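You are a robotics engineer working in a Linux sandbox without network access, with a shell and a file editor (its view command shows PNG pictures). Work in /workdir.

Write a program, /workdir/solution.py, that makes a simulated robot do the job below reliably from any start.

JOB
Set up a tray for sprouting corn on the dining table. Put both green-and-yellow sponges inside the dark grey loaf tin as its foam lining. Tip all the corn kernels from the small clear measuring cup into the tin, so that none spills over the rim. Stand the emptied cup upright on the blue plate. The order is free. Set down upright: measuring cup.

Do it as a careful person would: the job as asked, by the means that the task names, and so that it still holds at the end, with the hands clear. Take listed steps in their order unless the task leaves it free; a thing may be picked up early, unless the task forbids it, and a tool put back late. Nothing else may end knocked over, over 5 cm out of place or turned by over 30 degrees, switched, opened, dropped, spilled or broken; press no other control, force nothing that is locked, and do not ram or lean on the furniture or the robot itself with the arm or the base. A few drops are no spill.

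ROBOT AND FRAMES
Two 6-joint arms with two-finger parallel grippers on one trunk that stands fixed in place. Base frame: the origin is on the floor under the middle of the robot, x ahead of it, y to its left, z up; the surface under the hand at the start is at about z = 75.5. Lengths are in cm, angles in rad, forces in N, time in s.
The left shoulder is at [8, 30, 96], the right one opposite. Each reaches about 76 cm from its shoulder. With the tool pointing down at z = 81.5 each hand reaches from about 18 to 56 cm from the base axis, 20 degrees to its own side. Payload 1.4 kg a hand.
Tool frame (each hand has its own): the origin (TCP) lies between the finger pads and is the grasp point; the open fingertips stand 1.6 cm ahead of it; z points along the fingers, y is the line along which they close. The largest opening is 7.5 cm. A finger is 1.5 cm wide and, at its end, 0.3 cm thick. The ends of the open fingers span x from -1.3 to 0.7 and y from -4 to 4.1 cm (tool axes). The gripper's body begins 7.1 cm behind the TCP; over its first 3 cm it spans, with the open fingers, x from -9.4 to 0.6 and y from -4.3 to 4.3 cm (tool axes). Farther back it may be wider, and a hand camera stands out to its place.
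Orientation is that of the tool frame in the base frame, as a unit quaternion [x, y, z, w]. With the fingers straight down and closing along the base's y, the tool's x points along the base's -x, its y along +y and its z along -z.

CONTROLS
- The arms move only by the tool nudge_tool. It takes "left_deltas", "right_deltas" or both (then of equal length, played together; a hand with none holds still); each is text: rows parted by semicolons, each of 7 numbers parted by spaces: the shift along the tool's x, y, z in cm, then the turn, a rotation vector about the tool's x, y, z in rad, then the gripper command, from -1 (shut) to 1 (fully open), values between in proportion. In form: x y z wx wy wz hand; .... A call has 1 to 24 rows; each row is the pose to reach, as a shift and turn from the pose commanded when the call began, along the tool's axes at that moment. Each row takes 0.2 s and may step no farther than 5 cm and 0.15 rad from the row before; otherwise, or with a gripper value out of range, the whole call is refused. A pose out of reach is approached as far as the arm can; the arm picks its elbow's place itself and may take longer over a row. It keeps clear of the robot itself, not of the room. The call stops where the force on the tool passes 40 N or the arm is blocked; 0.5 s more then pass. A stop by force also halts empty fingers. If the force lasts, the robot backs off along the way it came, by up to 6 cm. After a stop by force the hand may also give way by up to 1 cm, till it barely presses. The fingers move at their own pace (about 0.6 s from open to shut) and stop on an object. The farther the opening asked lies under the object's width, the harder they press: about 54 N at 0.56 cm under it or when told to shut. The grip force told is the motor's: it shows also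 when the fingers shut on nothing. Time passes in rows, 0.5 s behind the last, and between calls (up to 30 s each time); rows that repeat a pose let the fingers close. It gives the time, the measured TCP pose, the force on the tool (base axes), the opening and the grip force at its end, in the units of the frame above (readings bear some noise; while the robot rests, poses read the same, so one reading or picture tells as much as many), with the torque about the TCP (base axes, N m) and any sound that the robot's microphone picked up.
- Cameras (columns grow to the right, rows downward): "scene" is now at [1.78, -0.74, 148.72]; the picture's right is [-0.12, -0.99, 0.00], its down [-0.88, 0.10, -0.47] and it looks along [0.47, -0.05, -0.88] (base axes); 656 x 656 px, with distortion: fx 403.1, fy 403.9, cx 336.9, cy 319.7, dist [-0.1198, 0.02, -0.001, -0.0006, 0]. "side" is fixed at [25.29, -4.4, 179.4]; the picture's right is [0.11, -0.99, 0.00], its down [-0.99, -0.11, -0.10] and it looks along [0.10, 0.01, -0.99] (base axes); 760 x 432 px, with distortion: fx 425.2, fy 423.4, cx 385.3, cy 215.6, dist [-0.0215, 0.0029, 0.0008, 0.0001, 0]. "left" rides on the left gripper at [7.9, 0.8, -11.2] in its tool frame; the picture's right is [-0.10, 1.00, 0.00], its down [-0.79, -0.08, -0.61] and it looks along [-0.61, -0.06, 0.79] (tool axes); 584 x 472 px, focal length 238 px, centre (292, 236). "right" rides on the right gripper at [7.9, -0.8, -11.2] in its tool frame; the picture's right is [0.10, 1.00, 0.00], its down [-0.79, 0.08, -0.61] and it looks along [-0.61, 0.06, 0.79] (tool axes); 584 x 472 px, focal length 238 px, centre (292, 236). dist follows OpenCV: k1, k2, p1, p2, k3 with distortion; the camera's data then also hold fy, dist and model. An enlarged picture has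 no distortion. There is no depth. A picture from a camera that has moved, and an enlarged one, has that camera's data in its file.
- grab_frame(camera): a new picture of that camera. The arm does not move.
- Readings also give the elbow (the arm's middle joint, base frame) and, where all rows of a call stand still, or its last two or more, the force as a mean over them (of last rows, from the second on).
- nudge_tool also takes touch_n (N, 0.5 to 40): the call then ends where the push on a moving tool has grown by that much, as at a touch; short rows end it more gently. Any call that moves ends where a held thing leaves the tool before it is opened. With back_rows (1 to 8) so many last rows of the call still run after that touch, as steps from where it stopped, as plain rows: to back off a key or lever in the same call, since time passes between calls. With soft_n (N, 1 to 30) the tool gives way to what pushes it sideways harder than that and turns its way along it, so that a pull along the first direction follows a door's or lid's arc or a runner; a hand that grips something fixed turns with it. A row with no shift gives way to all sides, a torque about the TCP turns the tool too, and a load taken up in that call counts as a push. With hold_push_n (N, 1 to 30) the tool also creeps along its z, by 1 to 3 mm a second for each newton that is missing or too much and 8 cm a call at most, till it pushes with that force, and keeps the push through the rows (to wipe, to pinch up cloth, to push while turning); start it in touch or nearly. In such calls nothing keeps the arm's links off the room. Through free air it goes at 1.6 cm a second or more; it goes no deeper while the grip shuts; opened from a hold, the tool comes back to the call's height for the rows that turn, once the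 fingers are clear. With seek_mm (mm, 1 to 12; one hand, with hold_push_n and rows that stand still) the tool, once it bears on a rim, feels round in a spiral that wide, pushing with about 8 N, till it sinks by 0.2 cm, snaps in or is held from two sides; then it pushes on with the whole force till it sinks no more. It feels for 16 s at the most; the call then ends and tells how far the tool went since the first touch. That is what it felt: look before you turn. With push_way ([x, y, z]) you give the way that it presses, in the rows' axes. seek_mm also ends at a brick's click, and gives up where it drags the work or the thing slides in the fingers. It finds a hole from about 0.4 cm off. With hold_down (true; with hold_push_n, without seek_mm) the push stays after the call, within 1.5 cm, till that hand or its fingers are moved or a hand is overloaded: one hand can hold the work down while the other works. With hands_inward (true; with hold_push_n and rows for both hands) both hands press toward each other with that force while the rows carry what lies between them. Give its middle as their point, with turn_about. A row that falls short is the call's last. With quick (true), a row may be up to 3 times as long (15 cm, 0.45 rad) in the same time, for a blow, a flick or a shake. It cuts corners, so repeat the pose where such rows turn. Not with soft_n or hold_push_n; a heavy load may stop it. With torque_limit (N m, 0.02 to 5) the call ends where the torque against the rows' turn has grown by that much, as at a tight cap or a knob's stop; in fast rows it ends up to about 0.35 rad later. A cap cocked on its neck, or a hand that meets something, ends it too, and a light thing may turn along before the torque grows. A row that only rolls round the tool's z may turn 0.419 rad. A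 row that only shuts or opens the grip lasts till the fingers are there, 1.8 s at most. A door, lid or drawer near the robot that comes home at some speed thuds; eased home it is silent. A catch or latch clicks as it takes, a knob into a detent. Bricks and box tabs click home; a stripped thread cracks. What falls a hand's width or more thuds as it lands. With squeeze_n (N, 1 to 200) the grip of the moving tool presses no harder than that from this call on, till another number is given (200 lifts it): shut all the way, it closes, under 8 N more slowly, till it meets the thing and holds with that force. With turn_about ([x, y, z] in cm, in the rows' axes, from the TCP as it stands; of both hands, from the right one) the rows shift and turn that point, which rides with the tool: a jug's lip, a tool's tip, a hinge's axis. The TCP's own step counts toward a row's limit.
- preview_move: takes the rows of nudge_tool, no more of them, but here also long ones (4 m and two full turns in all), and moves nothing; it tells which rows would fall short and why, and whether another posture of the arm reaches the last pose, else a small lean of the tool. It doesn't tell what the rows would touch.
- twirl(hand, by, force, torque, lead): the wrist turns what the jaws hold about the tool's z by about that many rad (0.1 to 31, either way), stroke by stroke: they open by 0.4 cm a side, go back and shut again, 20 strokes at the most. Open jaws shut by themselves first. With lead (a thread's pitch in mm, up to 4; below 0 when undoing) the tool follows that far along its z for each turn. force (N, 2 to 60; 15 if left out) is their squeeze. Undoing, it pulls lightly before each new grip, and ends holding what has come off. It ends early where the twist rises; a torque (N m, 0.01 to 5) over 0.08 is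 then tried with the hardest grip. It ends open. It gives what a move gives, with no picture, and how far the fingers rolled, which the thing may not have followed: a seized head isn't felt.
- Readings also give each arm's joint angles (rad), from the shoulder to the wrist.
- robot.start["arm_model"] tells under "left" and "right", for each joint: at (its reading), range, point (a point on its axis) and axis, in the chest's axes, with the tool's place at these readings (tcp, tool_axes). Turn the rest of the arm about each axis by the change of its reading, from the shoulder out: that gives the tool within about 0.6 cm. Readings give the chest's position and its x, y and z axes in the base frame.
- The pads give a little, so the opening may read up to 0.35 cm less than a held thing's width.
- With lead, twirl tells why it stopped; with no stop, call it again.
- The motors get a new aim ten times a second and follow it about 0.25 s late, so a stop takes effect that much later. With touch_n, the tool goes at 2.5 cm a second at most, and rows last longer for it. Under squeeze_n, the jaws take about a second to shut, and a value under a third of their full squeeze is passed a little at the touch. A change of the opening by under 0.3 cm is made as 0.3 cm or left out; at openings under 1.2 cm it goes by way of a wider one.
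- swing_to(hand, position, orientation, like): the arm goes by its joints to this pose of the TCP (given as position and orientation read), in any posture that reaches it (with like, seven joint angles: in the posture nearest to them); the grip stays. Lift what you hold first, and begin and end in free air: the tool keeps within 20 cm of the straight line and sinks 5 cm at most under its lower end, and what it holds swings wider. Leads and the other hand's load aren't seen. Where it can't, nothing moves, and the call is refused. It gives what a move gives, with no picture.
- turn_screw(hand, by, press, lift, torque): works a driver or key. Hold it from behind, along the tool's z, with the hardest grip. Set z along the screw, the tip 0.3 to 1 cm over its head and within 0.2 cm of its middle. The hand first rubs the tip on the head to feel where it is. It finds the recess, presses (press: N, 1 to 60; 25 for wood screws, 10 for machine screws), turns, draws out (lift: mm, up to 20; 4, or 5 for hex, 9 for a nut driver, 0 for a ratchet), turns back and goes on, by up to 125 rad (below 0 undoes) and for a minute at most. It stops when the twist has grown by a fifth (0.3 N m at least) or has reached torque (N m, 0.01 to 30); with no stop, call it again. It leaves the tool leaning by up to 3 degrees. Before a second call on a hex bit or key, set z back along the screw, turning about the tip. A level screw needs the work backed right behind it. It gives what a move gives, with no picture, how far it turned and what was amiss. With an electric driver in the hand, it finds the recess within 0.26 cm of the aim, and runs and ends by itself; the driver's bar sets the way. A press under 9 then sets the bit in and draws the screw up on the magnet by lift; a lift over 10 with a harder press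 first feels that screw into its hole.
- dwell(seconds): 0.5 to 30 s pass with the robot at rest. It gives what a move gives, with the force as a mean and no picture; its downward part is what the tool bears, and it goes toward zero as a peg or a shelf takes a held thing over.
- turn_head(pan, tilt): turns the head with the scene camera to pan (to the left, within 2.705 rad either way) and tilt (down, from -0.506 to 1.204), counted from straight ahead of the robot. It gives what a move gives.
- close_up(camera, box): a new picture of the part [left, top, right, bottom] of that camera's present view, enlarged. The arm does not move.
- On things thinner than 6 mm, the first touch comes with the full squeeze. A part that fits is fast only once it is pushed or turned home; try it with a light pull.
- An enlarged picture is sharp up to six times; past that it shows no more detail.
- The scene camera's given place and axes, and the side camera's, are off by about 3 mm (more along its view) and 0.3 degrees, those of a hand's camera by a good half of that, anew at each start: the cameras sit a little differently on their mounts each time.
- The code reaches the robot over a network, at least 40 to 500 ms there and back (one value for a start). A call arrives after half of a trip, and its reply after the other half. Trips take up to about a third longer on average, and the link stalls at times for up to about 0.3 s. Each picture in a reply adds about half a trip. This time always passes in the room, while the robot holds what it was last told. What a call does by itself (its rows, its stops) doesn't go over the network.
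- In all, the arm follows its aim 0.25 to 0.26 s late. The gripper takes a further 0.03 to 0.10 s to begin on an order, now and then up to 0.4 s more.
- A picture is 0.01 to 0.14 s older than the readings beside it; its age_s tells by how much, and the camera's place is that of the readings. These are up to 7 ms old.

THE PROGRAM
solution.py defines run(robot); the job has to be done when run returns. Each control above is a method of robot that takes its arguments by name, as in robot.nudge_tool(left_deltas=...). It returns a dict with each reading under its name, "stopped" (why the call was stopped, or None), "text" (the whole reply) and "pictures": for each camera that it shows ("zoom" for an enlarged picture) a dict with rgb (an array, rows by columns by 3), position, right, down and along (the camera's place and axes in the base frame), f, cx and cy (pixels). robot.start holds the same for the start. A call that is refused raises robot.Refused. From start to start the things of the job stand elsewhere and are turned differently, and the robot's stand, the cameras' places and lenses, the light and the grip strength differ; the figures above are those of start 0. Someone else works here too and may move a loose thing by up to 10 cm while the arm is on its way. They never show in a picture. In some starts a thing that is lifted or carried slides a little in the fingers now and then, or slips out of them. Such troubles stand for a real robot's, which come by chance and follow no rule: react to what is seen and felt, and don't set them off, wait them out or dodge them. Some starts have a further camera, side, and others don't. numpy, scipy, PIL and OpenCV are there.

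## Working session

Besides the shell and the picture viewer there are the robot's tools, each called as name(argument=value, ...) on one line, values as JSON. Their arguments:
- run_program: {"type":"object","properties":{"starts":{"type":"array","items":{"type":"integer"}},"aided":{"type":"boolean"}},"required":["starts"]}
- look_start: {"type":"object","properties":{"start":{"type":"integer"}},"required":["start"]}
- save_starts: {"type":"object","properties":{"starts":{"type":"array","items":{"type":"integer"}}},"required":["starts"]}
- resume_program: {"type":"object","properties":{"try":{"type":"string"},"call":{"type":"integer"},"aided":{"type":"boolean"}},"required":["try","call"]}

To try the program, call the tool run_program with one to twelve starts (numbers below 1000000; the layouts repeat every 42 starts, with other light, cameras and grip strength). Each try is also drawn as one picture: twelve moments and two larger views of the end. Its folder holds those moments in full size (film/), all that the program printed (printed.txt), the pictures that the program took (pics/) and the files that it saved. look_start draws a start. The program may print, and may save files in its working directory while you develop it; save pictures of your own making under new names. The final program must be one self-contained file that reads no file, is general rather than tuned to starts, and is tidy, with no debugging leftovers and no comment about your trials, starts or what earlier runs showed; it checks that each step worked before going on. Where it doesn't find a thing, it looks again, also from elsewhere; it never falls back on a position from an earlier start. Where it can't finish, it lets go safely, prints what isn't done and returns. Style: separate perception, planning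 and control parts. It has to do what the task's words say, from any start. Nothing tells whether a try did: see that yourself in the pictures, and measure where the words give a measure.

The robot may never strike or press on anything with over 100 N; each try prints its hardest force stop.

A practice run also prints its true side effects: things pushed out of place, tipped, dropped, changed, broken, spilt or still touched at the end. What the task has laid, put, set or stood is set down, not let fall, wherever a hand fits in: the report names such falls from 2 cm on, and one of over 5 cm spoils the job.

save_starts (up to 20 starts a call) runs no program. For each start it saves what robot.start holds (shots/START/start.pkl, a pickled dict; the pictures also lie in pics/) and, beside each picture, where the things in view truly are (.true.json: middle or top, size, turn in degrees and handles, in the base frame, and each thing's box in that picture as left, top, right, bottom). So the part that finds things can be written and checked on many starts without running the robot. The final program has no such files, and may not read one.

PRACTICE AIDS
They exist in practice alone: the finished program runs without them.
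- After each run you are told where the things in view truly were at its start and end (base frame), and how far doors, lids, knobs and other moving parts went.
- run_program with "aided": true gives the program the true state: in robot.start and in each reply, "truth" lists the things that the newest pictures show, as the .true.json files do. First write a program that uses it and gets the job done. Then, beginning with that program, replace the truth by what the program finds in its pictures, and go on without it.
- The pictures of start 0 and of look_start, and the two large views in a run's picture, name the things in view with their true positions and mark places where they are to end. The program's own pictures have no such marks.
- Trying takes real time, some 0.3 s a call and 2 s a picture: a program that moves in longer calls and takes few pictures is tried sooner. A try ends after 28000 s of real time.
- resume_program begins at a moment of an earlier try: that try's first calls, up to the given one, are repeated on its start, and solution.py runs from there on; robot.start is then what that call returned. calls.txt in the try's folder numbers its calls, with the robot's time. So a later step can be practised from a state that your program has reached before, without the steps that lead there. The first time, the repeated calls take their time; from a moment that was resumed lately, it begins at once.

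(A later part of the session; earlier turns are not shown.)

```bash
cd /workdir/dev; cat s0_head.py s1_geom.py
```

```text
"""Line the loaf tin with both sponges, tip the corn into it and stand the cup on the plate.

Parts: geometry (things, arm, clearances), perception (pictures to poses),
planning (poses to hand paths), control (hand paths to robot calls) and the job itself.
Lengths are in cm, angles in rad, all in the base frame unless a name says otherwise.
"""
import heapq
import itertools
from contextlib import suppress
from dataclasses import dataclass, field, replace

import cv2
import numpy as np
from scipy import ndimage
from scipy.spatial.transform import Rotation, Slerp

# ======================================================================================
# Geometry
# ======================================================================================

TABLE = 75.5
SPONGE = np.array([4.75, 3.25, 1.6])      # half sizes
TIN_RIM = np.array([12.55, 6.55])         # half sizes: outside of the rim, mouth, floor
TIN_MOUTH = np.array([11.8, 5.8])
TIN_BED = np.array([10.7, 4.8])
TIN_HEIGHT, TIN_FLOOR = 7.0, 0.5
CUP_HEIGHT, CUP_MOUTH, CUP_FOOT = 7.5, 2.6, 2.0
PLATE_RADIUS, PLATE_HEIGHT, PLATE_WELL, PLATE_FLOOR = 9.5, 2.2, 5.0, 0.6
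STAND_HEIGHT = 2.8                        # of a serving stand
BOARD = (np.array([4.0, 0.0, 87.8]), np.array([11.5, 41.5, 1.7]))   # the robot's shoulder board
OPENING = 7.5
FINGERTIP = np.array([-0.2, 0.0, 1.6])    # in the tool frame, jaws shut
HAND_CAMERA = np.array([8.1, 0.0, -11.2])

X, Y, Z = 0, 1, 2
UP = np.array([0.0, 0.0, 1.0])
deg = np.radians


def unit(v):
    v = np.asarray(v, float)
    return v / np.maximum(np.linalg.norm(v, axis=-1, keepdims=True), 1e-9)


def wrap(angle, period=2 * np.pi):
    return (angle + period / 2) % period - period / 2


def heading(angle):
    angle = np.asarray(angle, float)
    return np.stack([np.cos(angle), np.sin(angle), np.zeros_like(angle)], -1)


def rot(axis, angle):
    """Rotation matrices about the X, Y or Z axis."""
    angle = np.asarray(angle, float)
    i, j = (axis + 1) % 3, (axis + 2) % 3
    m = np.zeros(angle.shape + (3, 3))
    m[..., axis, axis] = 1.0
    m[..., i, i] = m[..., j, j] = np.cos(angle)
    m[..., j, i] = np.sin(angle)
    m[..., i, j] = -np.sin(angle)
    return m


def apply(matrix, vector):
    return np.einsum("...ij,...j->...i", matrix, vector)


def inverse(matrix):
    return np.swapaxes(matrix, -1, -2)


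def tool_axes(azimuth, pitch, lean=0.0):
    """Tool orientation: down, pitched toward `azimuth` (camera trailing), leant about that way."""
    return rot(Z, azimuth) @ rot(X, lean) @ rot(Y, np.pi - np.asarray(pitch, float))


def grid(*values):
    """All combinations of the given values, as one flat array for each."""
    return [a.ravel() for a in np.meshgrid(*values, indexing="ij")]


def box_distance(local, half):
    d = np.abs(local) - half
    return np.linalg.norm(np.maximum(d, 0), axis=-1) + np.minimum(d.max(-1), 0)


@dataclass
class Pose:
    """A frame, or a stack of frames: origin and axes (as columns)."""
    at: np.ndarray
    axes: np.ndarray = field(default_factory=lambda: np.eye(3))

    @staticmethod
    def flat(x, y, z, yaw=0.0):
        return Pose(np.stack(np.broadcast_arrays(x, y, z), -1).astype(float), rot(Z, yaw))

    @staticmethod
    def stack(poses, axis=0):
        return Pose(np.stack([p.at for p in poses], axis), np.stack([p.axes for p in poses], axis))

    @staticmethod
    def chain(parts):
        """One stack of the poses in a list of poses and stacks."""
        return Pose(np.concatenate([p.at.reshape(-1, 3) for p in parts]),
                    np.concatenate([p.axes.reshape(-1, 3, 3) for p in parts]))

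    @property
    def yaw(self):
        return np.arctan2(self.axes[..., 1, 0], self.axes[..., 0, 0])

    def __getitem__(self, index):
        return Pose(self.at[index], self.axes[index])

    def __len__(self):
        return len(self.at)

    def __bool__(self):
        return True

    def __matmul__(self, other):
        return Pose(self.at + apply(self.axes, other.at), self.axes @ other.axes)

    def inv(self):
        return Pose(-apply(inverse(self.axes), self.at), inverse(self.axes))

    def moved(self, shift):
        at = self.at + shift
        return Pose(at, np.broadcast_to(self.axes, at.shape + (3,)))

    def outer(self, points):
        """Points (M, 3) of this frame in the outer frame: (..., M, 3)."""
        return self.at[..., None, :] + points @ inverse(self.axes)

    def inner(self, points):
        return (points - self.at) @ self.axes


def alike(pose, other, shift, turn):
    """Whether poses differ by less than a shift and a turn."""
    return (np.linalg.norm(pose.at - other.at, axis=-1) < shift) & ((pose.axes * other.axes).sum((-1, -2)) > 1 + 2 * np.cos(turn))


def levelled(pose, z=None):
    return Pose.flat(pose.at[0], pose.at[1], pose.at[2] if z is None else z, pose.yaw)


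def lies_flat(sponge):
    return abs(sponge.axes[2, 2]) > 0.9


def half_height(axes):
    """How high a sponge's middle is above its lowest corner."""
    return np.abs(axes[..., 2, :]) @ SPONGE


def hand_hull(opening):
    """Spheres (x, y, z, radius) in the tool frame that cover fingers, gripper and camera."""
    outline = ([(0.45, z) for z in (1.45, 0.5, -0.5, -1.5, -2.5, -3.5, -4.6, -5.8)]
               + [(-0.9, 1.45), (-2.4, 0.1), (-3.9, -1.3), (-5.4, -2.5), (-7.3, -3.7), (-9.2, -5.9)]
               + [(x, -4.6) for x in (-1.0, -2.6, -4.2, -5.9, -7.6, -9.2)])
    hull = [(x, side * (opening / 2 + 0.15 + 0.37 * min(1.45 - z, 6.1)), z, 0.15)
            for x, z in outline for side in (-1, 1)]
    hull += [(x, y, -7.0, 1.0) for x in (-0.4, -8.4) for y in (-3.4, -1.7, 0.0, 1.7, 3.4)]
    hull += [(-4.4, y, -7.0, 1.0) for y in (-3.4, 3.4)]
    hull += [(-4.4, 0.0, z, 3.1) for z in (-9.0, -12.5, -16.5)]
    hull += [(x, 0.0, -11.1, 0.9) for x in (0.0, 1.6, 3.2, 4.8, 6.4)] + [(*HAND_CAMERA, 1.9)]
    hull = np.array(hull)
    hull[:, 3] += 0.03 * np.maximum(np.linalg.norm(hull[:, :3], axis=1) - 5.0, 0.0)
    return hull


def sighted_hull():
    """The open hand, and the camera's line of sight to its fingers."""
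    line = np.linspace(HAND_CAMERA, np.zeros(3), 20)[3:-4]
    return np.concatenate([hand_hull(OPENING), np.c_[line, np.full(len(line), -0.3)]])


def sponge_hull():
    x, y, z = grid([-1, 0, 1], [-1, 1], [-1, 1])
    return np.c_[np.stack([x, y, z], -1) * (SPONGE - 0.6), np.full(len(x), 0.6)]


def cup_hull():
    """Spheres in the cup's frame, whose origin is the middle of its foot."""
    angle, height = grid(np.arange(8) * np.pi / 4, [0.3, 2.6, 4.9, CUP_HEIGHT - 0.3])
    radius = CUP_FOOT + (CUP_MOUTH - CUP_FOOT) * height / CUP_HEIGHT - 0.3
    return np.c_[heading(angle) * radius[:, None] + height[:, None] * UP, np.full(len(angle), 0.4)]


def carried(hull, held):
    """The hull of a held thing in the tool frame."""
    return np.c_[held.outer(hull[:, :3]), hull[:, 3]]


class Chain:
    """Closed-form kinematics of one arm: base yaw, three pitch joints, wrist yaw and roll."""
    OFFSET, UPPER, FORE, WRIST = 2.0, 26.4, (-6.0, 24.5), 7.4
    SLACK = 0.35              # kept short of full stretch, where the joints race
    WRIST_MARGIN = 0.12       # the wrist's pitch joint may meet its stop this much before its reading does
    TCP = np.array([4.4, 0.0, 16.63])

    def __init__(self, side, model, chest):
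        self.sign = -1.0 if side == "left" else 1.0
        self.root = np.array([model["point"][0][0], model["point"][0][1], 0.0]) + chest
        self.limits = np.array(model["range"], float)
        self.limits[4] += [self.WRIST_MARGIN, -self.WRIST_MARGIN]

    def joints(self, tool, spare=0.0):
        """Joint angles (elbow up) and the room left: rad to a limit, or a fifth of the cm to full stretch less `spare`."""
        w = tool.at - tool.axes @ self.TCP - self.root
        yaw = np.arctan2(w[..., 1], w[..., 0])
        local = rot(Z, -yaw) @ tool.axes
        pitch = np.arctan2(local[..., 0, 2], local[..., 2, 2]) % (2 * np.pi)
        swing = -np.arcsin(np.clip(local[..., 1, 2], -1, 1))
        roll = np.arctan2(local[..., 1, 0], local[..., 1, 1])
        r = np.hypot(w[..., 0], w[..., 1]) - self.OFFSET - self.WRIST * np.sin(pitch)
        z = w[..., 2] - self.WRIST * np.cos(pitch)
        fore, crook = np.hypot(*self.FORE), np.arctan2(*self.FORE)
        span = np.hypot(r, z)
        used = np.minimum(span, self.UPPER + fore - self.SLACK)
        bend = np.arccos(np.clip((used ** 2 - self.UPPER ** 2 - fore ** 2) / (2 * self.UPPER * fore), -1, 1))
        shoulder = np.arctan2(r, z) - np.arctan2(fore * np.sin(bend), self.UPPER + fore * np.cos(bend))
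        elbow = bend - crook
        q = np.stack([self.sign * yaw, shoulder, 0 * yaw, elbow, wrap(pitch - shoulder - elbow),
                      np.pi / 2 + self.sign * swing, self.sign * roll], -1)
        room = np.delete(np.minimum(q - self.limits[:, 0], self.limits[:, 1] - q), 2, -1).min(-1)
        room = np.minimum(room, 1.3 - np.abs(swing))
        return q, np.minimum(room, (self.UPPER + fore - spare - span) / 5.0)

    def bend(self, q):
        """The angle by which the elbow is short of straight."""
        return q[..., 3] + np.arctan2(*self.FORE)

    def attainable(self, tools):
        """The joint angles that come nearest to the tool poses."""
        return np.clip(self.joints(tools)[0], *(self.limits * 0.99).T)

    def _links(self, q):
        base = rot(Z, self.sign * q[..., 0])
        pitches = np.cumsum(q[..., [1, 3, 4]], -1)
        upper, fore, wrist = (base @ rot(Y, pitches[..., k]) for k in range(3))
        elbow = self.root + base @ [self.OFFSET, 0, 0] + upper @ [0, 0, self.UPPER]
        return elbow, Pose(elbow + fore @ [self.FORE[0], 0, self.FORE[1]], wrist)

    def tool(self, q):
        q = np.asarray(q, float)
        _, wrist = self._links(q)
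        axes = wrist.axes @ rot(X, self.sign * (q[..., 5] - np.pi / 2)) @ rot(Z, self.sign * q[..., 6])
        return Pose(wrist.at + wrist.axes @ [0, 0, self.WRIST] + axes @ self.TCP, axes)

    def arm_hull(self, q):
        """Centres and radii of spheres on the forearm, the wrist and its motor."""
        elbow, wrist = self._links(q)
        motor = wrist.outer(np.array([[0, 0, 0], [-3.5, 0, self.WRIST], [-7.0, 0, self.WRIST]]))
        fore = np.stack([wrist.at + share * (elbow - wrist.at) for share in (0.3, 0.6)], -2)
        return np.concatenate([motor, fore], -2), np.array([4.8, 3.6, 3.8, 4.0, 4.0])

    def body(self, q, opening):
        """Centres and radii of spheres that cover the whole arm, as a camera sees it."""
        elbow, wrist = self._links(q)
        links = np.concatenate([np.linspace(self.root, elbow, 8), np.linspace(elbow, wrist.at, 8), self.arm_hull(q)[0]])
        hand = hand_hull(opening)
        return np.r_[links, self.tool(q).outer(hand[:, :3])], np.r_[np.full(len(links), 5.0), hand[:, 3] + 1.2]


class Field:
    """Values on a regular grid in the base frame, read at the nearest cell."""

    def __init__(self, values, corner, cell=1.0):
        self.values, self.corner, self.cell = values, np.asarray(corner, float), cell

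    def __call__(self, points):
        index = np.rint((points[..., :self.values.ndim] - self.corner) / self.cell).astype(int)
        return self.values[tuple(np.moveaxis(np.clip(index, 0, np.array(self.values.shape) - 1), -1, 0))]


@dataclass
class World:
    """What is on the table. Tin, plate and cup have their origin on the table, a sponge in its middle."""
    tin: Pose = None
    plate: Pose = None
    cup: Pose = None
    sponges: tuple = ()
    corn: bool = True         # whether corn shows in the cup
    clutter: Field = None     # distance to everything else that stands on the table
    top: Field = None         # distance inward from the table's edge

    def missing(self):
        named = {"the tin": self.tin, "the plate": self.plate, "the cup": self.cup}
        return [name for name, pose in named.items() if pose is None] + ["a sponge"] * (2 - len(self.sponges))

    def without(self, sponge):
        return replace(self, sponges=tuple(s for s in self.sponges if s is not sponge))

    def with_tin(self, tin):
        """The world after the tin has been moved, with what is in it."""
        shift = tin @ self.tin.inv()
        return replace(self, tin=tin, sponges=tuple(shift @ s if self.in_tin(s) else s for s in self.sponges))

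    def in_tin(self, sponge):
        middle = self.tin.inner(sponge.at)
        return bool((np.abs(middle[:2]) < TIN_MOUTH).all())

    def on_plate(self, thing):
        return self.plate is not None and bool(np.linalg.norm((thing.at - self.plate.at)[:2]) < PLATE_WELL)

    def tin_distance(self, points):
        local = self.tin.inner(points)
        height = local[..., 2]
        share = np.clip(height / TIN_HEIGHT, 0, 1)[..., None]
        out = box_distance(local[..., :2], TIN_BED + (TIN_MOUTH - TIN_BED) * share - 0.8) - 0.8
        wall = box_distance(np.stack([out - 0.38, height], -1), [0.38, TIN_HEIGHT])
        return np.where(out < 0, np.minimum(wall, height - TIN_FLOOR), wall)

    def plate_distance(self, points):
        radius = np.linalg.norm(points[..., :2] - self.plate.at[:2], axis=-1)
        top = np.interp(radius, [PLATE_WELL, PLATE_WELL + 1.5, PLATE_RADIUS], [PLATE_FLOOR, 1.7, PLATE_HEIGHT])
        return box_distance(np.stack([radius, points[..., 2] - TABLE - top + 9], -1), [PLATE_RADIUS, 9])

    def things_distance(self, points):
        """Signed distance of points to the things on the table."""
        found = [np.full(points.shape[:-1], 50.0)]
        if self.tin is not None:
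            found.append(self.tin_distance(points))
        if self.plate is not None:
            found.append(self.plate_distance(points))
        if self.cup is not None:
            local = self.cup.inner(points)
            radial = np.stack([np.hypot(local[..., 0], local[..., 1]), local[..., 2] - CUP_HEIGHT / 2], -1)
            found.append(box_distance(radial, [CUP_MOUTH + 0.4, CUP_HEIGHT / 2 + 0.4]))
        found += [box_distance(s.inner(points), SPONGE) for s in self.sponges]
        if self.clutter is not None:
            found.append(self.clutter(points))
        return np.minimum.reduce(found)

    def sponge_gap(self, sponges):
        """Clearance from the things of a further sponge at each of the given poses."""
        hull = sponge_hull()
        return (self.things_distance(sponges.outer(hull[:, :3])) - hull[:, 3]).min(-1)

    def hidden_share(self, sponge, cameras):
        """How much of a sponge the tin hides from cameras at the places (N, 1, 3)."""
        rays = self.tin.inner(np.linspace(cameras, sponge.outer(sponge_hull()[:, :3]), 12))
        return (box_distance(rays, np.r_[TIN_RIM, TIN_HEIGHT]) < 0).any(0).mean(-1) * (not self.in_tin(sponge))

    def gap(self, centres, radii):
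        """Least clearance of each set of spheres (..., M, 3) from table, things and board."""
        gaps = centres[..., 2] - radii - TABLE
        low = gaps < 17.0
        points = centres[low]
        distance = np.minimum(self.things_distance(points), box_distance(points - BOARD[0], BOARD[1]) - 1.0)
        gaps[low] = np.minimum(gaps[low], distance - np.broadcast_to(radii, gaps.shape)[low])
        return gaps.min(-1)
```

```bash
cd /workdir/dev; sed -n 1,260p s3_plan.py
```

```text
# ======================================================================================
# Planning
# ======================================================================================

LEAST_ROOM = 0.04
GRIP_PITCHES = deg([-30, -15, 0, 10, 20, 25, 30, 35, 40, 45, 50])
GRIP_OFFSETS = np.array([-3.0, -2.0, 0.0, 2.0])   # of the TCP along a sponge
GRIP_DEPTH = 2.0                                  # of the fingertips under a sponge's top
DRAG_DEPTH, DRAG_LAG = 1.3, 0.8                   # how deep a dragging fingertip is told to go, and how far it lags
TIPPING = np.array([3.8, 3.2])                    # a dragged sponge tips with less than this ahead of the fingertip
EASY_GRIP = 0.3                                   # what even an easy grip costs
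HOVER = 6.5
RELEASE_OPENING = 7.0
CUP_GRIP_HEIGHT = 5.3
CUP_PITCHES = deg([-42, 57, -47, 62, -37])        # below zero, the camera looks into the cup
POUR_TILTS = deg([0, 10, 20, 30, 40, 50, 60, 70, 80, 90, 100, 110, 119, 127])
CARRY_HEIGHT = TABLE + TIN_HEIGHT + 2.5           # of a carried cup's foot
REST = np.array([-0.6, -0.5, 0.0, 1.3, 0.9, np.pi / 2, 0.0])    # folded upright, out of the head camera's way
TUCK = np.array([0.0, -0.1, 0.0, 1.75, 1.4, np.pi / 2, 0.0])   # drawn in, on the way up from the start


def shortfall(value, wanted):
    return np.clip(1.0 - value / wanted, 0.0, None) ** 2


@dataclass
class Way:
    """A sponge's poses under a fingertip, the places where that may touch it, and the risk of each."""
    sponges: Pose
    contacts: np.ndarray
    risks: np.ndarray
    normal: np.ndarray = None     # of the side that is pushed; none where the finger presses from above


@dataclass
class Slide:
    """A fingertip's way with a sponge: two tool poses that lead to it, then those in touch."""
    tools: Pose
    from_above: bool
    end: Pose


@dataclass
class Planner:
    """Finds hand poses and paths for one arm. Costs run from 0 (easy) up; inf is impossible."""
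    chain: Chain
    spare: float = 1.0        # reach that a grip on a sponge leaves unused, for what a look from close by corrects
    mishaps: list = field(default_factory=list)       # tool poses at which a step has failed

    def distance(self, place):
        return np.linalg.norm((place - self.chain.root)[:2])

    def measure(self, world, tools, hull):
        """Joint room and clearance of a stack of tool poses."""
        q, room = self.chain.joints(tools)
        links, radii = self.chain.arm_hull(q)
        centres = np.concatenate([tools.outer(hull[:, :3]), links], -2)
        return room, world.gap(centres, np.r_[hull[:, 3], radii])

    def rate(self, world, paths, hull, least=0.3, wanted=1.2, spare=0.0):
        """Cost of each of N short paths, given as tool poses (N, K). Poses that failed more than once cost extra."""
        room = self.chain.joints(paths, spare)[1].min(-1)
        cost = np.full(len(room), np.inf)
        good = np.flatnonzero(room > LEAST_ROOM)
        if len(good):
            gap = self.measure(world, paths[good], hull)[1].min(-1)
            cost[good] = np.where(gap > least, 2.0 * shortfall(room[good], 0.3) + 4.0 * shortfall(gap, wanted), np.inf)
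        failures = sum(alike(paths[:, 0], tool, 12.0, deg(20)) for tool in self.mishaps)
        return cost + 2.5 * np.maximum(failures - 1, 0)

    def entry(self, tools, rise=HOVER):
        """The way down to each tool pose, as poses (N, K) from the bottom up."""
        return Pose.stack([tools.moved(h * UP) for h in (0.0, 1.5, 3.5, rise)], 1)

    # ---- sponges ----

    @staticmethod
    def sponge_grips(sponges, flip, pitch, offset, lean):
        """Tool poses that take flat sponges across their width."""
        azimuth = sponges.yaw + flip
        axes = tool_axes(azimuth, pitch, lean)
        tips = np.array([(x, y, 1.6) for x in (-1.0, 0.6) for y in (-3.9, 3.9)])
        drop = -(tips @ inverse(axes))[..., 2].min(-1)
        rise = SPONGE[2] - GRIP_DEPTH - 2.0 * np.abs(lean) + drop
        return Pose(sponges.at + heading(azimuth) * offset[..., None] + rise[..., None] * UP, axes)

    def holds(self):
        """A sponge's pose in the tool frame for each grip pitch and offset."""
        pitch, offset = grid(GRIP_PITCHES, GRIP_OFFSETS)
        return self.sponge_grips(Pose(np.zeros(3)), 0 * pitch, pitch, offset, 0 * pitch).inv()

    def best_grip(self, world, sponge, hold_costs):
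        """The best grip on a sponge in a world without it, given what each hold will cost afterwards: cost, tool pose."""
        pitches, offsets = grid(GRIP_PITCHES, GRIP_OFFSETS)
        hold, flip, lean = grid(np.flatnonzero(np.isfinite(hold_costs)), [0.0, np.pi], deg([0, -5, 5, -10, 10]))
        if not len(hold):
            return np.inf, None
        tools = self.sponge_grips(sponge, flip, pitches[hold], offsets[hold], lean)
        cost = self.rate(world, self.entry(tools), sighted_hull(), least=0.5, spare=max(self.spare, 0.0))
        cost += hold_costs[hold] + (lean / deg(7)) ** 2 + (offsets[hold] / 4) ** 2 + 0.3 * pitches[hold] ** 2
        best = cost.argmin()
        return cost[best], tools[best]

    def set_downs(self, world, spot, holds):
        """For each hold, the best way to lay the sponge at a spot (a pose on its floor): costs, tool poses."""
        hold, flip, tilt, lean = grid(np.arange(len(holds)), [0.0, np.pi], deg([0, -8, 8, -16]), deg([0, -6, 6]))
        facing = np.sign(holds.axes[hold, 0, 0])          # so that a tilt adds to the hand's pitch, however the sponge points
        axes = rot(Z, spot.yaw + flip) @ rot(X, lean) @ rot(Y, facing * tilt)
        height = half_height(axes)
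        resting = Pose(spot.at + height[:, None] * UP, axes) @ holds[hold].inv()
        base = 1.2 * (height - SPONGE[2]) + (lean / deg(10)) ** 2
        costs, tools = np.full(len(holds), np.inf), [None] * len(holds)
        for fall in (0.0, 0.7, 1.4, 2.4):
            prior = base + 1.2 * fall + 3.0 * np.maximum(fall + height - SPONGE[2] - 1.4, 0)
            tried = np.flatnonzero(prior < costs[hold])
            poses = resting[tried].moved(fall * UP)
            cost = prior[tried] + self.rate(world, self.entry(poses, HOVER - fall), hand_hull(RELEASE_OPENING), 0.1, 1.0)
            for k in np.flatnonzero(np.isfinite(cost)):
                if cost[k] < costs[hold[tried[k]]]:
                    costs[hold[tried[k]]], tools[hold[tried[k]]] = cost[k], poses[k]
        return costs, tools

    def grip_trouble(self, world, sponges, hold_costs):
        """How far each of N sponge poses is from an easy grip; smooth also where none is possible."""
        pitches, offsets = grid(GRIP_PITCHES, GRIP_OFFSETS)
        usable = np.flatnonzero(np.isfinite(hold_costs) & (offsets <= 0))
        usable = usable[np.argsort(hold_costs[usable] - 0.5 * pitches[usable])][:10]
        n, hold, flip, lean = grid(np.arange(len(sponges)), usable, [0.0, np.pi], deg([0, -5, 5]))
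        tools = self.sponge_grips(sponges[n], flip, pitches[hold], offsets[hold], lean)
        room = self.chain.joints(Pose.stack([tools, tools.moved(HOVER * UP)]), self.spare)[1].min(0)
        cost = 5.0 * np.maximum(0.4 - room, 0) + hold_costs[hold] - hold_costs[usable].min() + (lean / deg(7)) ** 2
        cost = cost.reshape(len(sponges), -1)
        few = np.argsort(cost, 1)[:, :8] + cost.shape[1] * np.arange(len(sponges))[:, None]
        gap = self.measure(world, tools[few], sighted_hull())[1]
        return (cost.ravel()[few] + 2.5 * np.maximum(1.1 - gap, 0)).min(1)

    @staticmethod
    def slides(sponge):
        """Ways to move a flat sponge with one fingertip.

        Pressed on the top, it follows without turning, and stays flat while enough of it lies ahead of
        the finger. Pushed low on a side, it turns about a fixed centre.
        """
        shares = np.linspace(0, 1, 5)
        on_top = block(np.linspace(-3.2, 3.2, 9), np.linspace(-1.8, 1.8, 7), [SPONGE[2]])
        inside = (SPONGE[:2] - np.abs(on_top[:, :2])).min(1)
        for way in heading(np.arange(24) * np.pi / 12):
            ahead = (SPONGE[:2] - np.abs(on_top[:, :2] + TIPPING * way[:2])).min(1)
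            risks = 5.0 * shortfall(ahead, 1.9) + 2.0 * shortfall(inside, 2.4) + 0.4 * np.cross(on_top, way)[:, 2] ** 2
            usable = np.argsort(risks + 2.0 * np.abs(np.cross(on_top, way)[:, 2]))[:16]
            for length in (4.0, 7.0, 10.0):
                yield Way(sponge @ Pose(shares[:, None] * length * way, rot(Z, 0 * shares)), on_top[usable], risks[usable])
        for axis, side, end, slant in itertools.product((0, 1), (-1, 1), (-1, 1), deg([-25, 0, 25])):
            contact, normal = np.array([0.0, 0.0, -0.2]), np.zeros(3)
            contact[axis], contact[1 - axis], normal[axis] = side * SPONGE[axis], end * (SPONGE[1 - axis] - 2.1), -side
            force = rot(Z, slant) @ normal
            curvature = np.cross(contact, force)[2] / 4.2 ** 2
            if abs(curvature) < 0.05:
                continue
            pivot = np.cross(UP, force) / curvature
            for angle in deg([20, 35, 50, 65]):
                turned = rot(Z, shares * angle * np.sign(curvature))
                if angle / abs(curvature) < 8.0:
                    yield Way(sponge @ Pose(pivot - turned @ pivot, turned), contact[None], np.full(1, 0.8), normal)

    def finger_path(self, world, way, end):
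        """The best slide for a way, from beside or above the sponge to the end, and its cost."""
        start, from_above = way.sponges[0], way.normal is None
        bearing = np.arctan2(*(start.at - self.chain.root)[1::-1])
        k, swing, pitch, roll = grid(np.arange(len(way.contacts)), deg([-20, -5, 5, 20]), deg([20, 35, 50, 56, 62, 70]),
                                     deg([0, -60, 60, -85, 85, -105, 105]))
        axes = tool_axes(bearing + swing, pitch) @ rot(Z, roll)
        tips = np.swapaxes(way.sponges.outer(way.contacts), 0, 1)[k]
        tips[:, -1] += from_above * DRAG_LAG * unit(tips[:, -1] - tips[:, 0])
        first = tips[:, :1] + (1.5 * UP if from_above else -2.0 * start.axes @ way.normal)
        tips = np.concatenate([first + 4.5 * UP, first, tips], 1)
        paths = Pose(tips - (axes @ FINGERTIP)[:, None], np.repeat(axes[:, None], tips.shape[1], 1))
        hull = hand_hull(0.0)
        cost = self.rate(world, paths, hull, least=0.6, wanted=1.5, spare=min(self.spare - 1.1, -0.1))
        cost += 0.5 * pitch ** 2 + way.risks[k]
        good = np.flatnonzero(np.isfinite(cost))
        if len(good):
            states, hand = way.sponges[[0, 0, 0, 1, 2, 3, 4]], paths[good].outer(hull[:, :3])
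            cost[good] += 4.0 * shortfall((world.clutter(hand) - hull[:, 3]).min((1, 2)), 3.0)    # the hand sags on its way
            gaps = box_distance((hand - states.at[:, None]) @ states.axes, SPONGE) - hull[:, 3]
            clear = np.minimum(gaps[:, :2].min((1, 2)), gaps[:, 2:, hull[:, 2] < -1.0].min((1, 2)))
            cost[good] += np.where(clear > 0.3, 3.0 * shortfall(clear, 1.0), np.inf)
            cost[good] += 8.0 * np.maximum(world.hidden_share(start, paths[good, 0].outer(HAND_CAMERA[None])) - 0.15, 0.0)
        return cost.min(), Slide(paths[cost.argmin()], from_above, end)

    def within_reach(self, tools):
        """The tool poses, each pitched about its fingertip by as little as keeps the arm off full stretch."""
        tips = tools.outer(FINGERTIP[None])
        across = unit(np.cross(tips - self.chain.root, UP))
        turns = Rotation.from_rotvec((across * deg(np.arange(7.0))[:, None]).reshape(-1, 3)).as_matrix()
        axes = turns.reshape(len(tools), -1, 3, 3) @ tools.axes[:, None]
        options = Pose(tips - axes @ FINGERTIP, axes)
        return options[np.arange(len(tools)), np.minimum(self.chain.joints(options)[1], 0.2).argmax(1)]

    def slide_options(self, world, sponge, hold_costs):
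        """The ways that keep a sponge clear of things and of the table's edge: effort, trouble left, way."""
        ways, efforts = [], []
        for way in self.slides(sponge):
            gaps, inward = world.sponge_gap(way.sponges), world.top(way.sponges.at)
            if gaps[1:].min() > min(0.8, gaps[0] - 0.1) and inward[1:].min() >= min(7.0, inward[0]):
                ways.append(way)
                efforts.append(0.4 + 0.03 * np.linalg.norm(way.sponges.at[-1] - sponge.at) + shortfall(gaps[-1], 2.5))
        ends = [way.sponges[-1] for way in ways]
        return zip(efforts, self.grip_trouble(world, Pose.stack(ends), hold_costs), ways) if ways else ()

    def best_slide(self, world, sponge, hold_costs, limit):
        """Best-first search for slides that lead to an easy grip; the world is without the sponge.

        Tells the first slide on the cheapest way to a grip, if all of that costs less than `limit`, else None.
        """
        def same(a, b):
            return np.linalg.norm(a.at - b.at) < 2.5 and abs(wrap(a.yaw - b.yaw, np.pi)) < deg(15)

        def branch(pose, spent, first):
            visited.append(pose)
            for effort, trouble, way in self.slide_options(world, pose, hold_costs):
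                heapq.heappush(queue, (spent + effort + trouble, next(order), spent + effort, way, False, first))

        queue, visited, order, best = [], [], itertools.count(), None
        branch(sponge, 0.0, None)
        while queue and len(visited) < 14 and limit > hold_costs.min() + queue[0][0] + EASY_GRIP:
            estimate, _, spent, way, checked, first = heapq.heappop(queue)
            end = way.sponges[-1]
            if any(same(end, pose) for pose in visited):
                continue
            if not checked:
                cost, slide = self.finger_path(world, way, end)
                if np.isfinite(cost):
                    heapq.heappush(queue, (estimate + 0.5 * cost, next(order), spent + 0.5 * cost, way, True, first or slide))
                continue
            cost = spent + self.best_grip(world, end, hold_costs)[0]
            if cost < limit:
                best, limit = first, cost
            branch(end, spent, first)
        return best

    def best_topple(self, world, sponge):
        """How to pull a standing or leaning sponge over by its top, toward the arm if there is room: cost, slide."""
        top = np.abs(sponge.axes[2]).argmax()
        contact = np.eye(3)[top] * SPONGE * np.sign(sponge.axes[2])
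        face = np.arctan2(*(sponge.axes[:, 2] * np.copysign(1.0, sponge.axes[2, 2]))[1::-1])
        on_end = abs(sponge.axes[2, 0]) > abs(sponge.axes[2, 1])
        floor = TABLE + TIN_FLOOR * world.in_tin(sponge)
        options = []
        for turn, toll in ((0.0, 0.0), (np.pi, 4.0 * abs(sponge.axes[2, 2])), (np.pi / 2, 2.0), (-np.pi / 2, 2.0)):
            stroke = (SPONGE[2] + SPONGE[0 if on_end else 1]) * heading(face + turn)
            end = Pose.flat(*(sponge.at + stroke)[:2], floor + SPONGE[2] + 0.3, face + (0.0 if on_end else np.pi / 2))
            way = Way(sponge.moved(np.linspace(0, 1, 5)[:, None] * stroke), contact[None], np.zeros(1))
            cost, slide = self.finger_path(world, way, end)
            cost += toll + 2.0 * max(-world.sponge_gap(end), 0.0) + 20.0 * shortfall(world.top(end.at), 7.0)
            options.append((cost + 0.3 * max(self.distance(end.at) - 62.0, 0.0), slide))
        return min(options, key=lambda option: option[0])

    # ---- cup ----
```

```bash
cd /workdir/dev; sed -n 260,503p s3_plan.py
```

```text
    @staticmethod
    def cup_grip(pitch):
        """The tool in the frame of the held cup."""
        return Pose(np.array([-0.3 * np.sign(pitch), 0.0, CUP_GRIP_HEIGHT]), tool_axes(0.0, pitch))

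    @staticmethod
    def laden_hull(grip):
        return np.concatenate([hand_hull(2 * CUP_MOUTH), carried(cup_hull(), grip.inv())])

    def cup_stands(self, world, place, grip):
        """The hand at a standing cup from all sides: costs, and the cup's poses turned with the hand."""
        azimuth = np.arange(48) * np.pi / 24
        cups = Pose.flat(*(np.full(len(azimuth), value) for value in place), azimuth)
        paths = self.entry(cups @ grip, CARRY_HEIGHT - place[2])
        return self.rate(replace(world, cup=None), paths, hand_hull(OPENING), least=0.5, wanted=2.0), cups

    def carry(self, world, start, end, grip):
        """Poses of the upright cup from one place to another, round the shoulder and well above things, or None."""
        ends = np.stack([start.at, end.at]) - self.chain.root
        share, rises = np.linspace(0, 1, 16), np.array([0.0, 3.0, 7.0])
        radius, bearing, height = (np.interp(share, [0, 1], values) for values in
                                   (np.hypot(ends[:, 0], ends[:, 1]), np.arctan2(ends[:, 1], ends[:, 0]), ends[:, 2]))
        heights = height + rises[:, None] * np.minimum(1, 5 * np.minimum(share, 1 - share))
        at = self.chain.root + heading(bearing) * radius[:, None] + heights[..., None] * UP
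        short = wrap(end.yaw - start.yaw)
        for turn in (short, short - 2 * np.pi * np.sign(short)):
            cups = Pose(at, rot(Z, start.yaw + share * turn + 0 * heights))
            room, gap = self.measure(replace(world, cup=None), cups @ grip, self.laden_hull(grip))
            possible = room.min(1) > min(LEAST_ROOM, room[0, 0]) - LEAST_ROOM / 2
            possible &= gap.min(1) > min(1.5, gap[0, 0] - 0.2, gap[0, -1] - 0.2)
            cost = 2.0 * shortfall(room.min(1), 0.2) + 4.0 * shortfall(gap, 5.0).mean(1) + 0.02 * rises
            if possible.any():
                return cups[np.where(possible, cost, np.inf).argmin()]
        return None

    def pours(self, world, grip):
        """Ways to tip the cup over the tin with its lip low, best first: cost and the cup's poses.

        The lip lies on the side of the cup that is turned away from the hand, clear of the fingers.
        """
        world = replace(world, cup=None)
        camera_up = grip.axes[0, 2] < 0
        sides = np.pi + deg([0, -30, 30, -60, 60]) if camera_up else deg([0, -20, 20, -40, 40])
        way, drift, side, along, back = grid(np.arange(24) * np.pi / 12, deg([0, -35, 35, -70, 70]), sides,
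                                             np.arange(-6.0, 7.0, 3.0), [0.0, 7.0])
        ways = way[:, None] + drift[:, None] * (POUR_TILTS - deg(90)) / POUR_TILTS[-1]
        axes = rot(Z, ways) @ rot(Y, POUR_TILTS) @ rot(Z, -side)[:, None]
        stream = heading(way - world.tin.yaw)
        lips = world.tin.outer(np.stack([along, -1.5 * stream[:, 1], 0 * along], -1))
        inward = unit((self.chain.root - lips) * [1, 1, 0]) * back[:, None]
        lips = lips[:, None] + inward[:, None] * np.clip(1 - POUR_TILTS / deg(40), 0, 1)[:, None]
        lowest = np.interp(POUR_TILTS, deg([0, 30, 80, 130]),
                           [CARRY_HEIGHT - TABLE + CUP_HEIGHT, 14.5, TIN_HEIGHT, TIN_HEIGHT + 0.5])
        lip = CUP_MOUTH * heading(side) + CUP_HEIGHT * UP
        cups = Pose(lips + lowest[:, None] * UP - apply(axes, lip[:, None]), axes)
        room = self.chain.joints(cups[:, 1::2].moved(UP) @ grip)[1].min(1)
        ahead = TIN_MOUTH[0] - np.abs(along + 4.0 * stream[:, 0])
        prior = (3.0 * shortfall(room, 0.3) + 1.0 * stream[:, 1] ** 2 + 4.0 * shortfall(ahead, 9.0)
                 + 4.0 * shortfall(TIN_MOUTH[0] - np.abs(along), 8.0) + 0.3 * drift ** 2 + 0.1 * back)
        order = [k for k in np.argsort(prior) if room[k] > LEAST_ROOM][:200]
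        cups, hull = cups[order], self.laden_hull(grip)
        rise, tight = np.zeros(cups.at.shape[:2]), np.ones(cups.at.shape[:2], bool)
        for _ in range(10):
            tight[tight] = self.measure(world, cups[tight].moved(rise[tight][:, None] * UP) @ grip, hull)[1] < 1.5
            rise += 0.8 * tight
        steps = np.abs(np.subtract.outer(*2 * [np.arange(len(POUR_TILTS))]))
        rise = (rise[:, None, :] - 1.5 * steps).max(-1)
        cups = cups.moved(rise[..., None] * UP)
        cost = prior[order] + 0.7 * rise[:, POUR_TILTS > deg(65)].mean(1)
        cost[tight.any(1) | (self.chain.joints(cups @ grip)[1].min(1) < LEAST_ROOM)] = np.inf
        return [(cost[k], cups[k]) for k in np.argsort(cost) if np.isfinite(cost[k])]

    def best_stand(self, world, stands, other, grip):
        """Of the cup's stands, the best one that a carry links with the upright pose `other`: cost, pose."""
        costs, cups = stands
        costs = costs + 0.3 * np.abs(wrap(cups.yaw - other.yaw))
        for k in np.argsort(costs)[:min(10, np.isfinite(costs).sum())]:
            if self.carry(world, cups[k].moved((CARRY_HEIGHT - cups.at[k, 2]) * UP), other, grip) is not None:
                return costs[k], cups[k]
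        return np.inf, None

    def best_pour(self, world, cup, grip):
        """For the carried cup, the way to the tin and its poses while it is tipped, or None."""
        for _, cups in self.pours(world, grip)[:25]:
            way = self.carry(world, cup, cups[0], grip)
            if way is not None:
                return way, cups
        return None

    def to_plate(self, world, cup, grip):
        """For the emptied cup, the way to above the plate, upright if that can be, and its pose on it; or None."""
        costs, stands = self.cup_stands(world, world.plate.at + PLATE_FLOOR * UP, grip)
        if np.isinf(costs.min()):
            return None
        stand = self.best_stand(world, (costs, stands), cup, grip)[1] or stands[costs.argmin()]
        ends = Pose.stack([cup, levelled(stand, CARRY_HEIGHT)])
        way = self.carry(world, *ends, grip)
        if way is None:
            way = self.chain.tool(self.route(world, *self.chain.attainable(ends @ grip), self.laden_hull(grip))) @ grip.inv()
        return way, stand

    def best_cup_plan(self, world):
        """How to take the cup so that it can be poured and stood on the plate: cost, grip, cup pose."""
        best = (np.inf, None, None)
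        for pitch in CUP_PITCHES:
            grip = self.cup_grip(pitch)
            takes = self.cup_stands(world, world.cup.at, grip)
            leaves = self.cup_stands(world, world.plate.at + PLATE_FLOOR * UP, grip)
            if np.isinf(takes[0].min() + leaves[0].min()):
                continue
            seen = set()
            for cost, cups in self.pours(world, grip):
                key = round(float(cups.yaw[0]) / 0.5)
                if cost + takes[0].min() + leaves[0].min() >= best[0]:
                    break
                if key not in seen:
                    seen.add(key)
                    taking, cup = self.best_stand(world, takes, cups[0], grip)
                    total = cost + taking + self.best_stand(world, leaves, cups[0], grip)[0]
                    best = min(best, (total, grip, cup), key=lambda plan: plan[0])
        return best

    # ---- free moves ----

    def raised(self, tool, height):
        """Two poses on the way up: straight at first, then leaning back as far as the arm's length asks."""
        inward = unit((self.chain.root - tool.at) * [1, 1, 0])
        tops = tool.moved(height * UP + np.arange(6.0)[:, None] * inward)
        room = np.minimum(self.chain.joints(tops)[1], 2 * LEAST_ROOM)
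        return Pose.chain([tool.moved(min(height, HOVER) * UP), tops[int(room.argmax())]])

    def way_down(self, world, tool, level, hull):
        """Poses that swing a raised load round the shoulder and lower it over a free place, or None.

        With the tool at the height `level`, the load would stand on the table.
        """
        swing, inward = grid(deg(np.arange(-60, 61, 5)), [0.0, 5.0, 10.0, -5.0])
        share, radial = np.minimum(np.arange(11) / 7, 1.0), tool.at - self.chain.root
        turns = rot(Z, swing[:, None] * share)
        at = self.chain.root + apply(turns, radial - (inward[:, None] * share)[..., None] * unit(radial * [1, 1, 0]))
        at[:, -4:, 2] = np.linspace(tool.at[2], level + 2.0, 4)
        paths, ends = Pose(at, turns @ tool.axes), at[:, -1] + (TABLE + 1.0 - level - 2.0) * UP
        cost = self.rate(world, paths[:, 1:], hull, least=0.5, wanted=2.0) + np.abs(swing) + 0.05 * np.abs(inward)
        cost += 3.0 * shortfall(world.things_distance(ends), 14.0) + np.where(world.top(ends) > 8.0, 0.0, np.inf)
        return paths[cost.argmin()] if np.isfinite(cost.min()) else None

    def lookout(self, world):
        """A tool pose from which the hand camera looks down on the tin and what is round it, or None."""
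        pitch, back = grid(deg([-30, -15, 0, 15]), [-8.0, -4.0, 0.0, 5.0, 10.0, 15.0])
        bearing = np.arctan2(*(world.tin.at - self.chain.root)[1::-1])
        tools = Pose(world.tin.at + 20.0 * UP - back[:, None] * heading(bearing), tool_axes(bearing, pitch))
        cost = self.rate(world, tools[:, None], hand_hull(OPENING), least=2.0) + 0.1 * back + pitch
        return tools[cost.argmin()] if np.isfinite(cost.min()) else None

    def route(self, world, start, goal, hull):
        """Joint angles on a clear way from one posture to another: as low as is safe, else by the rest posture."""
        def lifted(q, share):
            return q + share * (REST - q) * [0, 1, 0, 1, 1, 0, 0]

        high = min(np.abs((q - REST)[[1, 3, 4]]).max() for q in (start, goal)) < 0.15
        best, widest = None, -np.inf
        for share in (0.8,) if high else (0.0, 0.15, 0.3, 0.5, 0.8):
            corners = [start, lifted(start, share), lifted(goal, share), goal]
            path = np.concatenate([np.linspace(a, b, 12)[1:] for a, b in zip(corners, corners[1:])])
            tools = self.chain.tool(np.r_[[start], path])
            gap = self.measure(world, tools, hull)[1]
            margin = gap.min() - min(3.0, gap[0] - 0.2, gap[-1] - 0.2)
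            if margin > widest:
                best, widest = path, margin
            if margin >= 0:
                break
        return best


def tin_spots(world, inside):
    """Where a further sponge can lie in the tin: (cost, pose on the floor), lengthwise or across."""
    free = [(-TIN_BED[0], TIN_BED[0])]
    for sponge in inside:
        along = world.tin.inner(sponge.outer(sponge_hull()[:, :3]))[:, 0]
        low, high = along.min() - 0.6, along.max() + 0.6
        free = [part for a, b in free for part in ((a, min(b, low)), (max(a, high), b))]
    lengthwise, across = (SPONGE[0], 0.0, 0.0, 0.3, [0.6]), (SPONGE[1], np.pi / 2, 0.4, 1.4, [1.6, 2.3, 3.0, 4.3, 5.1])
    spots = []
    for (a, b), (half, yaw, bed, needed, margins) in itertools.product(free, (lengthwise, across)):
        slack = b - a - 2 * half
        if slack < needed:
            continue
        margins = [min(m, slack / 2) for m in (margins + [slack / 2, 2.0] if inside else margins)]
        for along in sorted({round(u, 1) for m in margins for u in (a + half + m, b - half - m)}, key=abs):
            tight = min(along - half - a, b - along - half) if inside else 1.0
            spots.append((2.0 * bed + 1.5 * shortfall(tight, 1.3), world.tin @ Pose.flat(along, 0.0, TIN_FLOOR + bed, yaw)))
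    on_the_other = [(along, yaw) for along in (-5.0, 0.0, 5.0) for yaw in (0.0, np.pi / 2)]
    return spots or [(0.0, world.tin @ Pose.flat(along, 0.0, TIN_FLOOR + 2 * SPONGE[2], yaw)) for along, yaw in on_the_other]


def lining_costs(planners, world):
    """The spots for the next sponge, their own costs, and for each arm what each hold will cost at each spot.

    The world is without that sponge. A spot's own cost also counts how well it leaves room for the other one.
    """
    waiting = [s for s in world.sponges if not world.in_tin(s)]
    own, spots = zip(*tin_spots(world, [s for s in world.sponges if world.in_tin(s)]))
    own = np.array(own)
    costs = {side: np.array([p.set_downs(world, spot, p.holds())[0] for spot in spots]) for side, p in planners.items()}
    if waiting:
        reach = {side: p.distance(waiting[0].at) for side, p in planners.items()}
        second = own + np.min([costs[side].min(1) for side in planners if reach[side] <= max(min(reach.values()), 58.0)], 0)
        along = np.array([world.tin.inner(spot.at)[0] for spot in spots])
        half = np.array([np.abs(world.tin.axes[:, 0] @ spot.axes) @ SPONGE for spot in spots])
        between = np.abs(along[:, None] - along) - half[:, None] - half
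        own = own + np.where(between > 1.1, np.minimum(second, 20.0) + 9.0 * shortfall(between, 2.3), 30.0).min(1)
    return spots, own, costs


def sponge_plan(planners, world, sponge, slide_toll):
    """The arm that is to handle a sponge next, and its grip pose, or a slide if that gains more than the toll, or None."""
    rest = world.without(sponge)
    _, own, costs = lining_costs(planners, rest)
    holds = {side: (own[:, None] + cost).min(0) for side, cost in costs.items()}
    grips = {side: p.best_grip(rest, sponge, holds[side]) for side, p in planners.items()}
    side = min(grips, key=lambda name: grips[name][0])
    cost, grip = grips[side]
    for other in sorted(planners, key=lambda name: planners[name].distance(sponge.at)):
        limit = cost - slide_toll
        if limit > holds[other].min() + EASY_GRIP + 1.0:
            slide = planners[other].best_slide(rest, sponge, holds[other], limit)
            if slide is not None:
                return other, slide
    return side, grip if np.isfinite(cost) else None


def topple_plan(planners, world, sponge):
    """The arm that is to pull a sponge over, and its slide or None."""
    options = {side: p.best_topple(world.without(sponge), sponge) for side, p in planners.items()}
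    side = min(options, key=lambda name: options[name][0])
    return side, options[side][1] if np.isfinite(options[side][0]) else None


def lining_pose(planners, side, world, held):
    """The tool pose at which an arm best lets go of the sponge that it holds, or None."""
    spots, own, _ = lining_costs(planners, world)
    options = [planners[side].set_downs(world, spot, held[None]) for spot in spots]
    return options[np.argmin(own + [costs[0] for costs, _ in options])][1][0]
```

```bash
cd /workdir; ls; ls -d */ | head; ls tries 2>/dev/null | tail -15; cat dev/d_aid.py | head -80; cat dev/cl.sh dev/st.sh dev/pr.sh
```

```text
__pycache__
dev
dev_bak1
dev_bak2
dev_bak3
dev_bak4
dev_bak5
pics
runs
shots
solution.py
start0
__pycache__/
dev/
dev_bak1/
dev_bak2/
dev_bak3/
dev_bak4/
dev_bak5/
pics/
runs/
shots/


import pickle, traceback, sys, time as _time
np.set_printoptions(precision=2, suppress=True, linewidth=200)
LOG = []
def t_things(r):
    t = r.get('truth') or []
    return t if isinstance(t, list) else t['things']
def t_yaw(t):
    c = np.array(t['corners'])[:, :2]
    e = sorted([c[(i+1) % 4]-c[i] for i in range(4)], key=lambda v: -np.linalg.norm(v))
    return np.arctan2(e[0][1], e[0][0])
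def t_brief(th):
    return [(t['name'], t['centre'], t.get('tilt', t.get('top_z')), round(np.degrees(t_yaw(t))) if 'corners' in t else t.get('yaw')) for t in th if t['name'] in ('sponge', 'loaf tin', 'measuring beaker', 'side plate')]
def pk(p): return None if p is None else (p.at, p.axes)
def show(p):
    if p is None: return 'None'
    if isinstance(p, Sighting): return f'seen {show(p.seen)} upright {p.upright.at} shift {p.upright.at - p.known.at} moved {p.moved}'
    if isinstance(p, Pose): return f'{p.at} yaw{np.degrees(p.yaw):.0f} up{p.axes[:, 2]}'
    if isinstance(p, World): return f'tin {show(p.tin)} | plate {show(p.plate)} | cup {show(p.cup)} corn {p.corn} | ' + ' | '.join('sp ' + show(s) for s in p.sponges)
    if isinstance(p, tuple): return '(' + ', '.join(show(x) for x in p) + ')'
    if isinstance(p, Slide): return f'Slide above={p.from_above} from {p.tools.at[2]} to {p.tools.at[-1]} end {show(p.end)}'
    return str(p)[:60]
TAG = ['start', {}]
STORY = []
OUT = open('log.txt', 'w')
_print0 = print
def print(*a, **k):
    if a and isinstance(a[0], str) and a[0].startswith('Setback'): traceback.print_exc(limit=-3, file=OUT)
    if a and isinstance(a[0], str) and a[0].startswith(('Setback', 'Not done', '== ')): STORY.append(a[0].replace('== ', '').replace('_sponge', '').replace('Setback:', '!!'))
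    _print0(*a, file=OUT)
class Spy:
    def __init__(self, robot): self.r = robot; self.arms = []; self.eyes = None
    def __getattr__(self, name):
        f = getattr(self.r, name)
        if name in ('grab_frame', 'close_up'):
            def g(**k):
                r = f(**k)
                cam, pic = next(iter(r['pictures'].items())) if len(r['pictures']) == 1 else (('zoom', r['pictures']['zoom']) if name == 'close_up' else (k['camera'], r['pictures'][k['camera']]))
                pic = dict(pic); pic['jpg'] = cv2.imencode('.png', pic.pop('rgb'))[1].tobytes()
                LOG.append(dict(tag=TAG[0], args=TAG[1], cam=cam, pic=pic, truth=t_things(r), gains=getattr(self.eyes, 'gains', None),
                                arms={a.side: dict(tool=pk(a.tool), q=a.q, opening=a.opening) for a in self.arms}))
                print('  shot', len(LOG)-1, cam, TAG[0], t_brief(t_things(r)) if cam != 'zoom' else '')
                return r
            return g
        return f
def wrap_method(cls, name, tag=False):
    f0 = getattr(cls, name)
    def f(self, *a, **k):
        if tag: TAG[:] = [name, [pk(x) if isinstance(x, Pose) else (pk(x.known), pk(x.seen), pk(x.tool)) if isinstance(x, Sighting) else x if isinstance(x, np.ndarray) else None for x in a]]
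        t0 = _time.process_time()
        if not tag: print(f'== {name}', show(tuple(x for x in a if isinstance(x, (Pose, Slide)))))
        r = f0(self, *a, **k)
        if tag: print(f'   -> {name} ({_time.process_time()-t0:.1f}s)', show(r))
        return r
    setattr(cls, name, f)
for _n in ('survey', 'sponges_round', 'sponge', 'cup', 'tin', 'plate', 'held_sponge', 'held_cup', 'sponge_in_hand'): wrap_method(Eyes, _n, True)
for _n in ('look_round_tin', 'let_go', 'put_down', 'topple_sponge', 'release_sponge', 'slide_sponge', 'take_sponge', 'lay_sponge', 'take_cup', 'pour', 'stand_cup'): wrap_method(Job, _n)
_best_fit0 = best_fit
def best_fit(fits, least):
    fits = list(fits)
    if fits and TAG[0] != 'survey': print('     fits', [(round(float(f.support), 2), round(float(f.in_sight), 2)) for f in fits][:4])
    return _best_fit0(fits, least)
_play0 = Arm._play
def _play(self, poses, **o):
    try: return _play0(self, poses, **o)
    finally:
        d = difference(self.tool, self.aim)
        print(f' t{self.now:.1f} {self.side} n{len(poses)} at{self.tool.at} off{d[:3]} {np.degrees(d[3:]).round(1)} F{self.force} w{self.opening} gf{self.gf} room{self.chain.joints(self.aim)[1]:.2f}')
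Arm._play = _play
_read0 = Arm.read
def _read(self, r):
    _read0(self, r); self.now = r['time']; self.gf = r[self.side+'_gripper_force']; self.force = np.array(r[self.side+'_ft_force'])
    if r.get('stopped') or 'sound' in r.get('text', '') or 'reach' in r.get('text', ''):
        print('   TEXT', ' / '.join(l for l in r['text'].split('\n') if not l.startswith(('left_', 'right_', 'chest', 'head', 'time', 'truth')))[:300])
Arm.read = _read
_einit0 = Eyes.__init__
def _einit(self, robot, arms):
    robot.arms = arms; robot.eyes = self; _einit0(self, robot, arms)
Eyes.__init__ = _einit
#!/bin/bash
./pr.sh $1 400 | grep -v "^ File\|^ r = f0\|~~~\|\^\^\^\|Traceback\| zoom \|run_path\|^ raise\|^ expect\|^ step()" | sed 's/(plate[^)]*)//g; s/, ,//g' | cut -c1-${2:-190}
#!/bin/bash
# steps and survey truths of a run
./pr.sh $1 400 | grep "^== \(slide\|take_sp\|lay\|look\|topple\)\|scene survey\|Setback\|-> survey" | python3 -c "
import sys,re
for l in sys.stdin:
    l=l.rstrip()
    if 'scene survey' in l: print(' true', re.match(r' shot (\d+)',l).group(1), ' '.join(re.findall(r'\(sp (\[.*?\], [\d.]+, -?\d+)\)',l)))
    elif '-> survey' in l: print(' seen', ' '.join(l.split('| sp')[1:]))
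    else: print(l.replace('_sponge','')[:170])
" | head -${2:-40}
#!/bin/bash
d=$(ls -d /workdir/runs/$1* | awk '{print length, $0}' | sort -n | head -1 | cut -d' ' -f2)
f=$d/log.txt; [ -f $f ] || f=$d/printed.txt
cat $f | grep -v '^$' | sed "s/'//g; s/measuring beaker/cup/; s/loaf tin/tin/; s/side plate/plate/; s/sponge,/sp/g; s/  */ /g; s/\[ /[/g; s/ \]/]/g; s/ up\[0. 0. 1.\]//g" | cut -c1-${2:-230}
```

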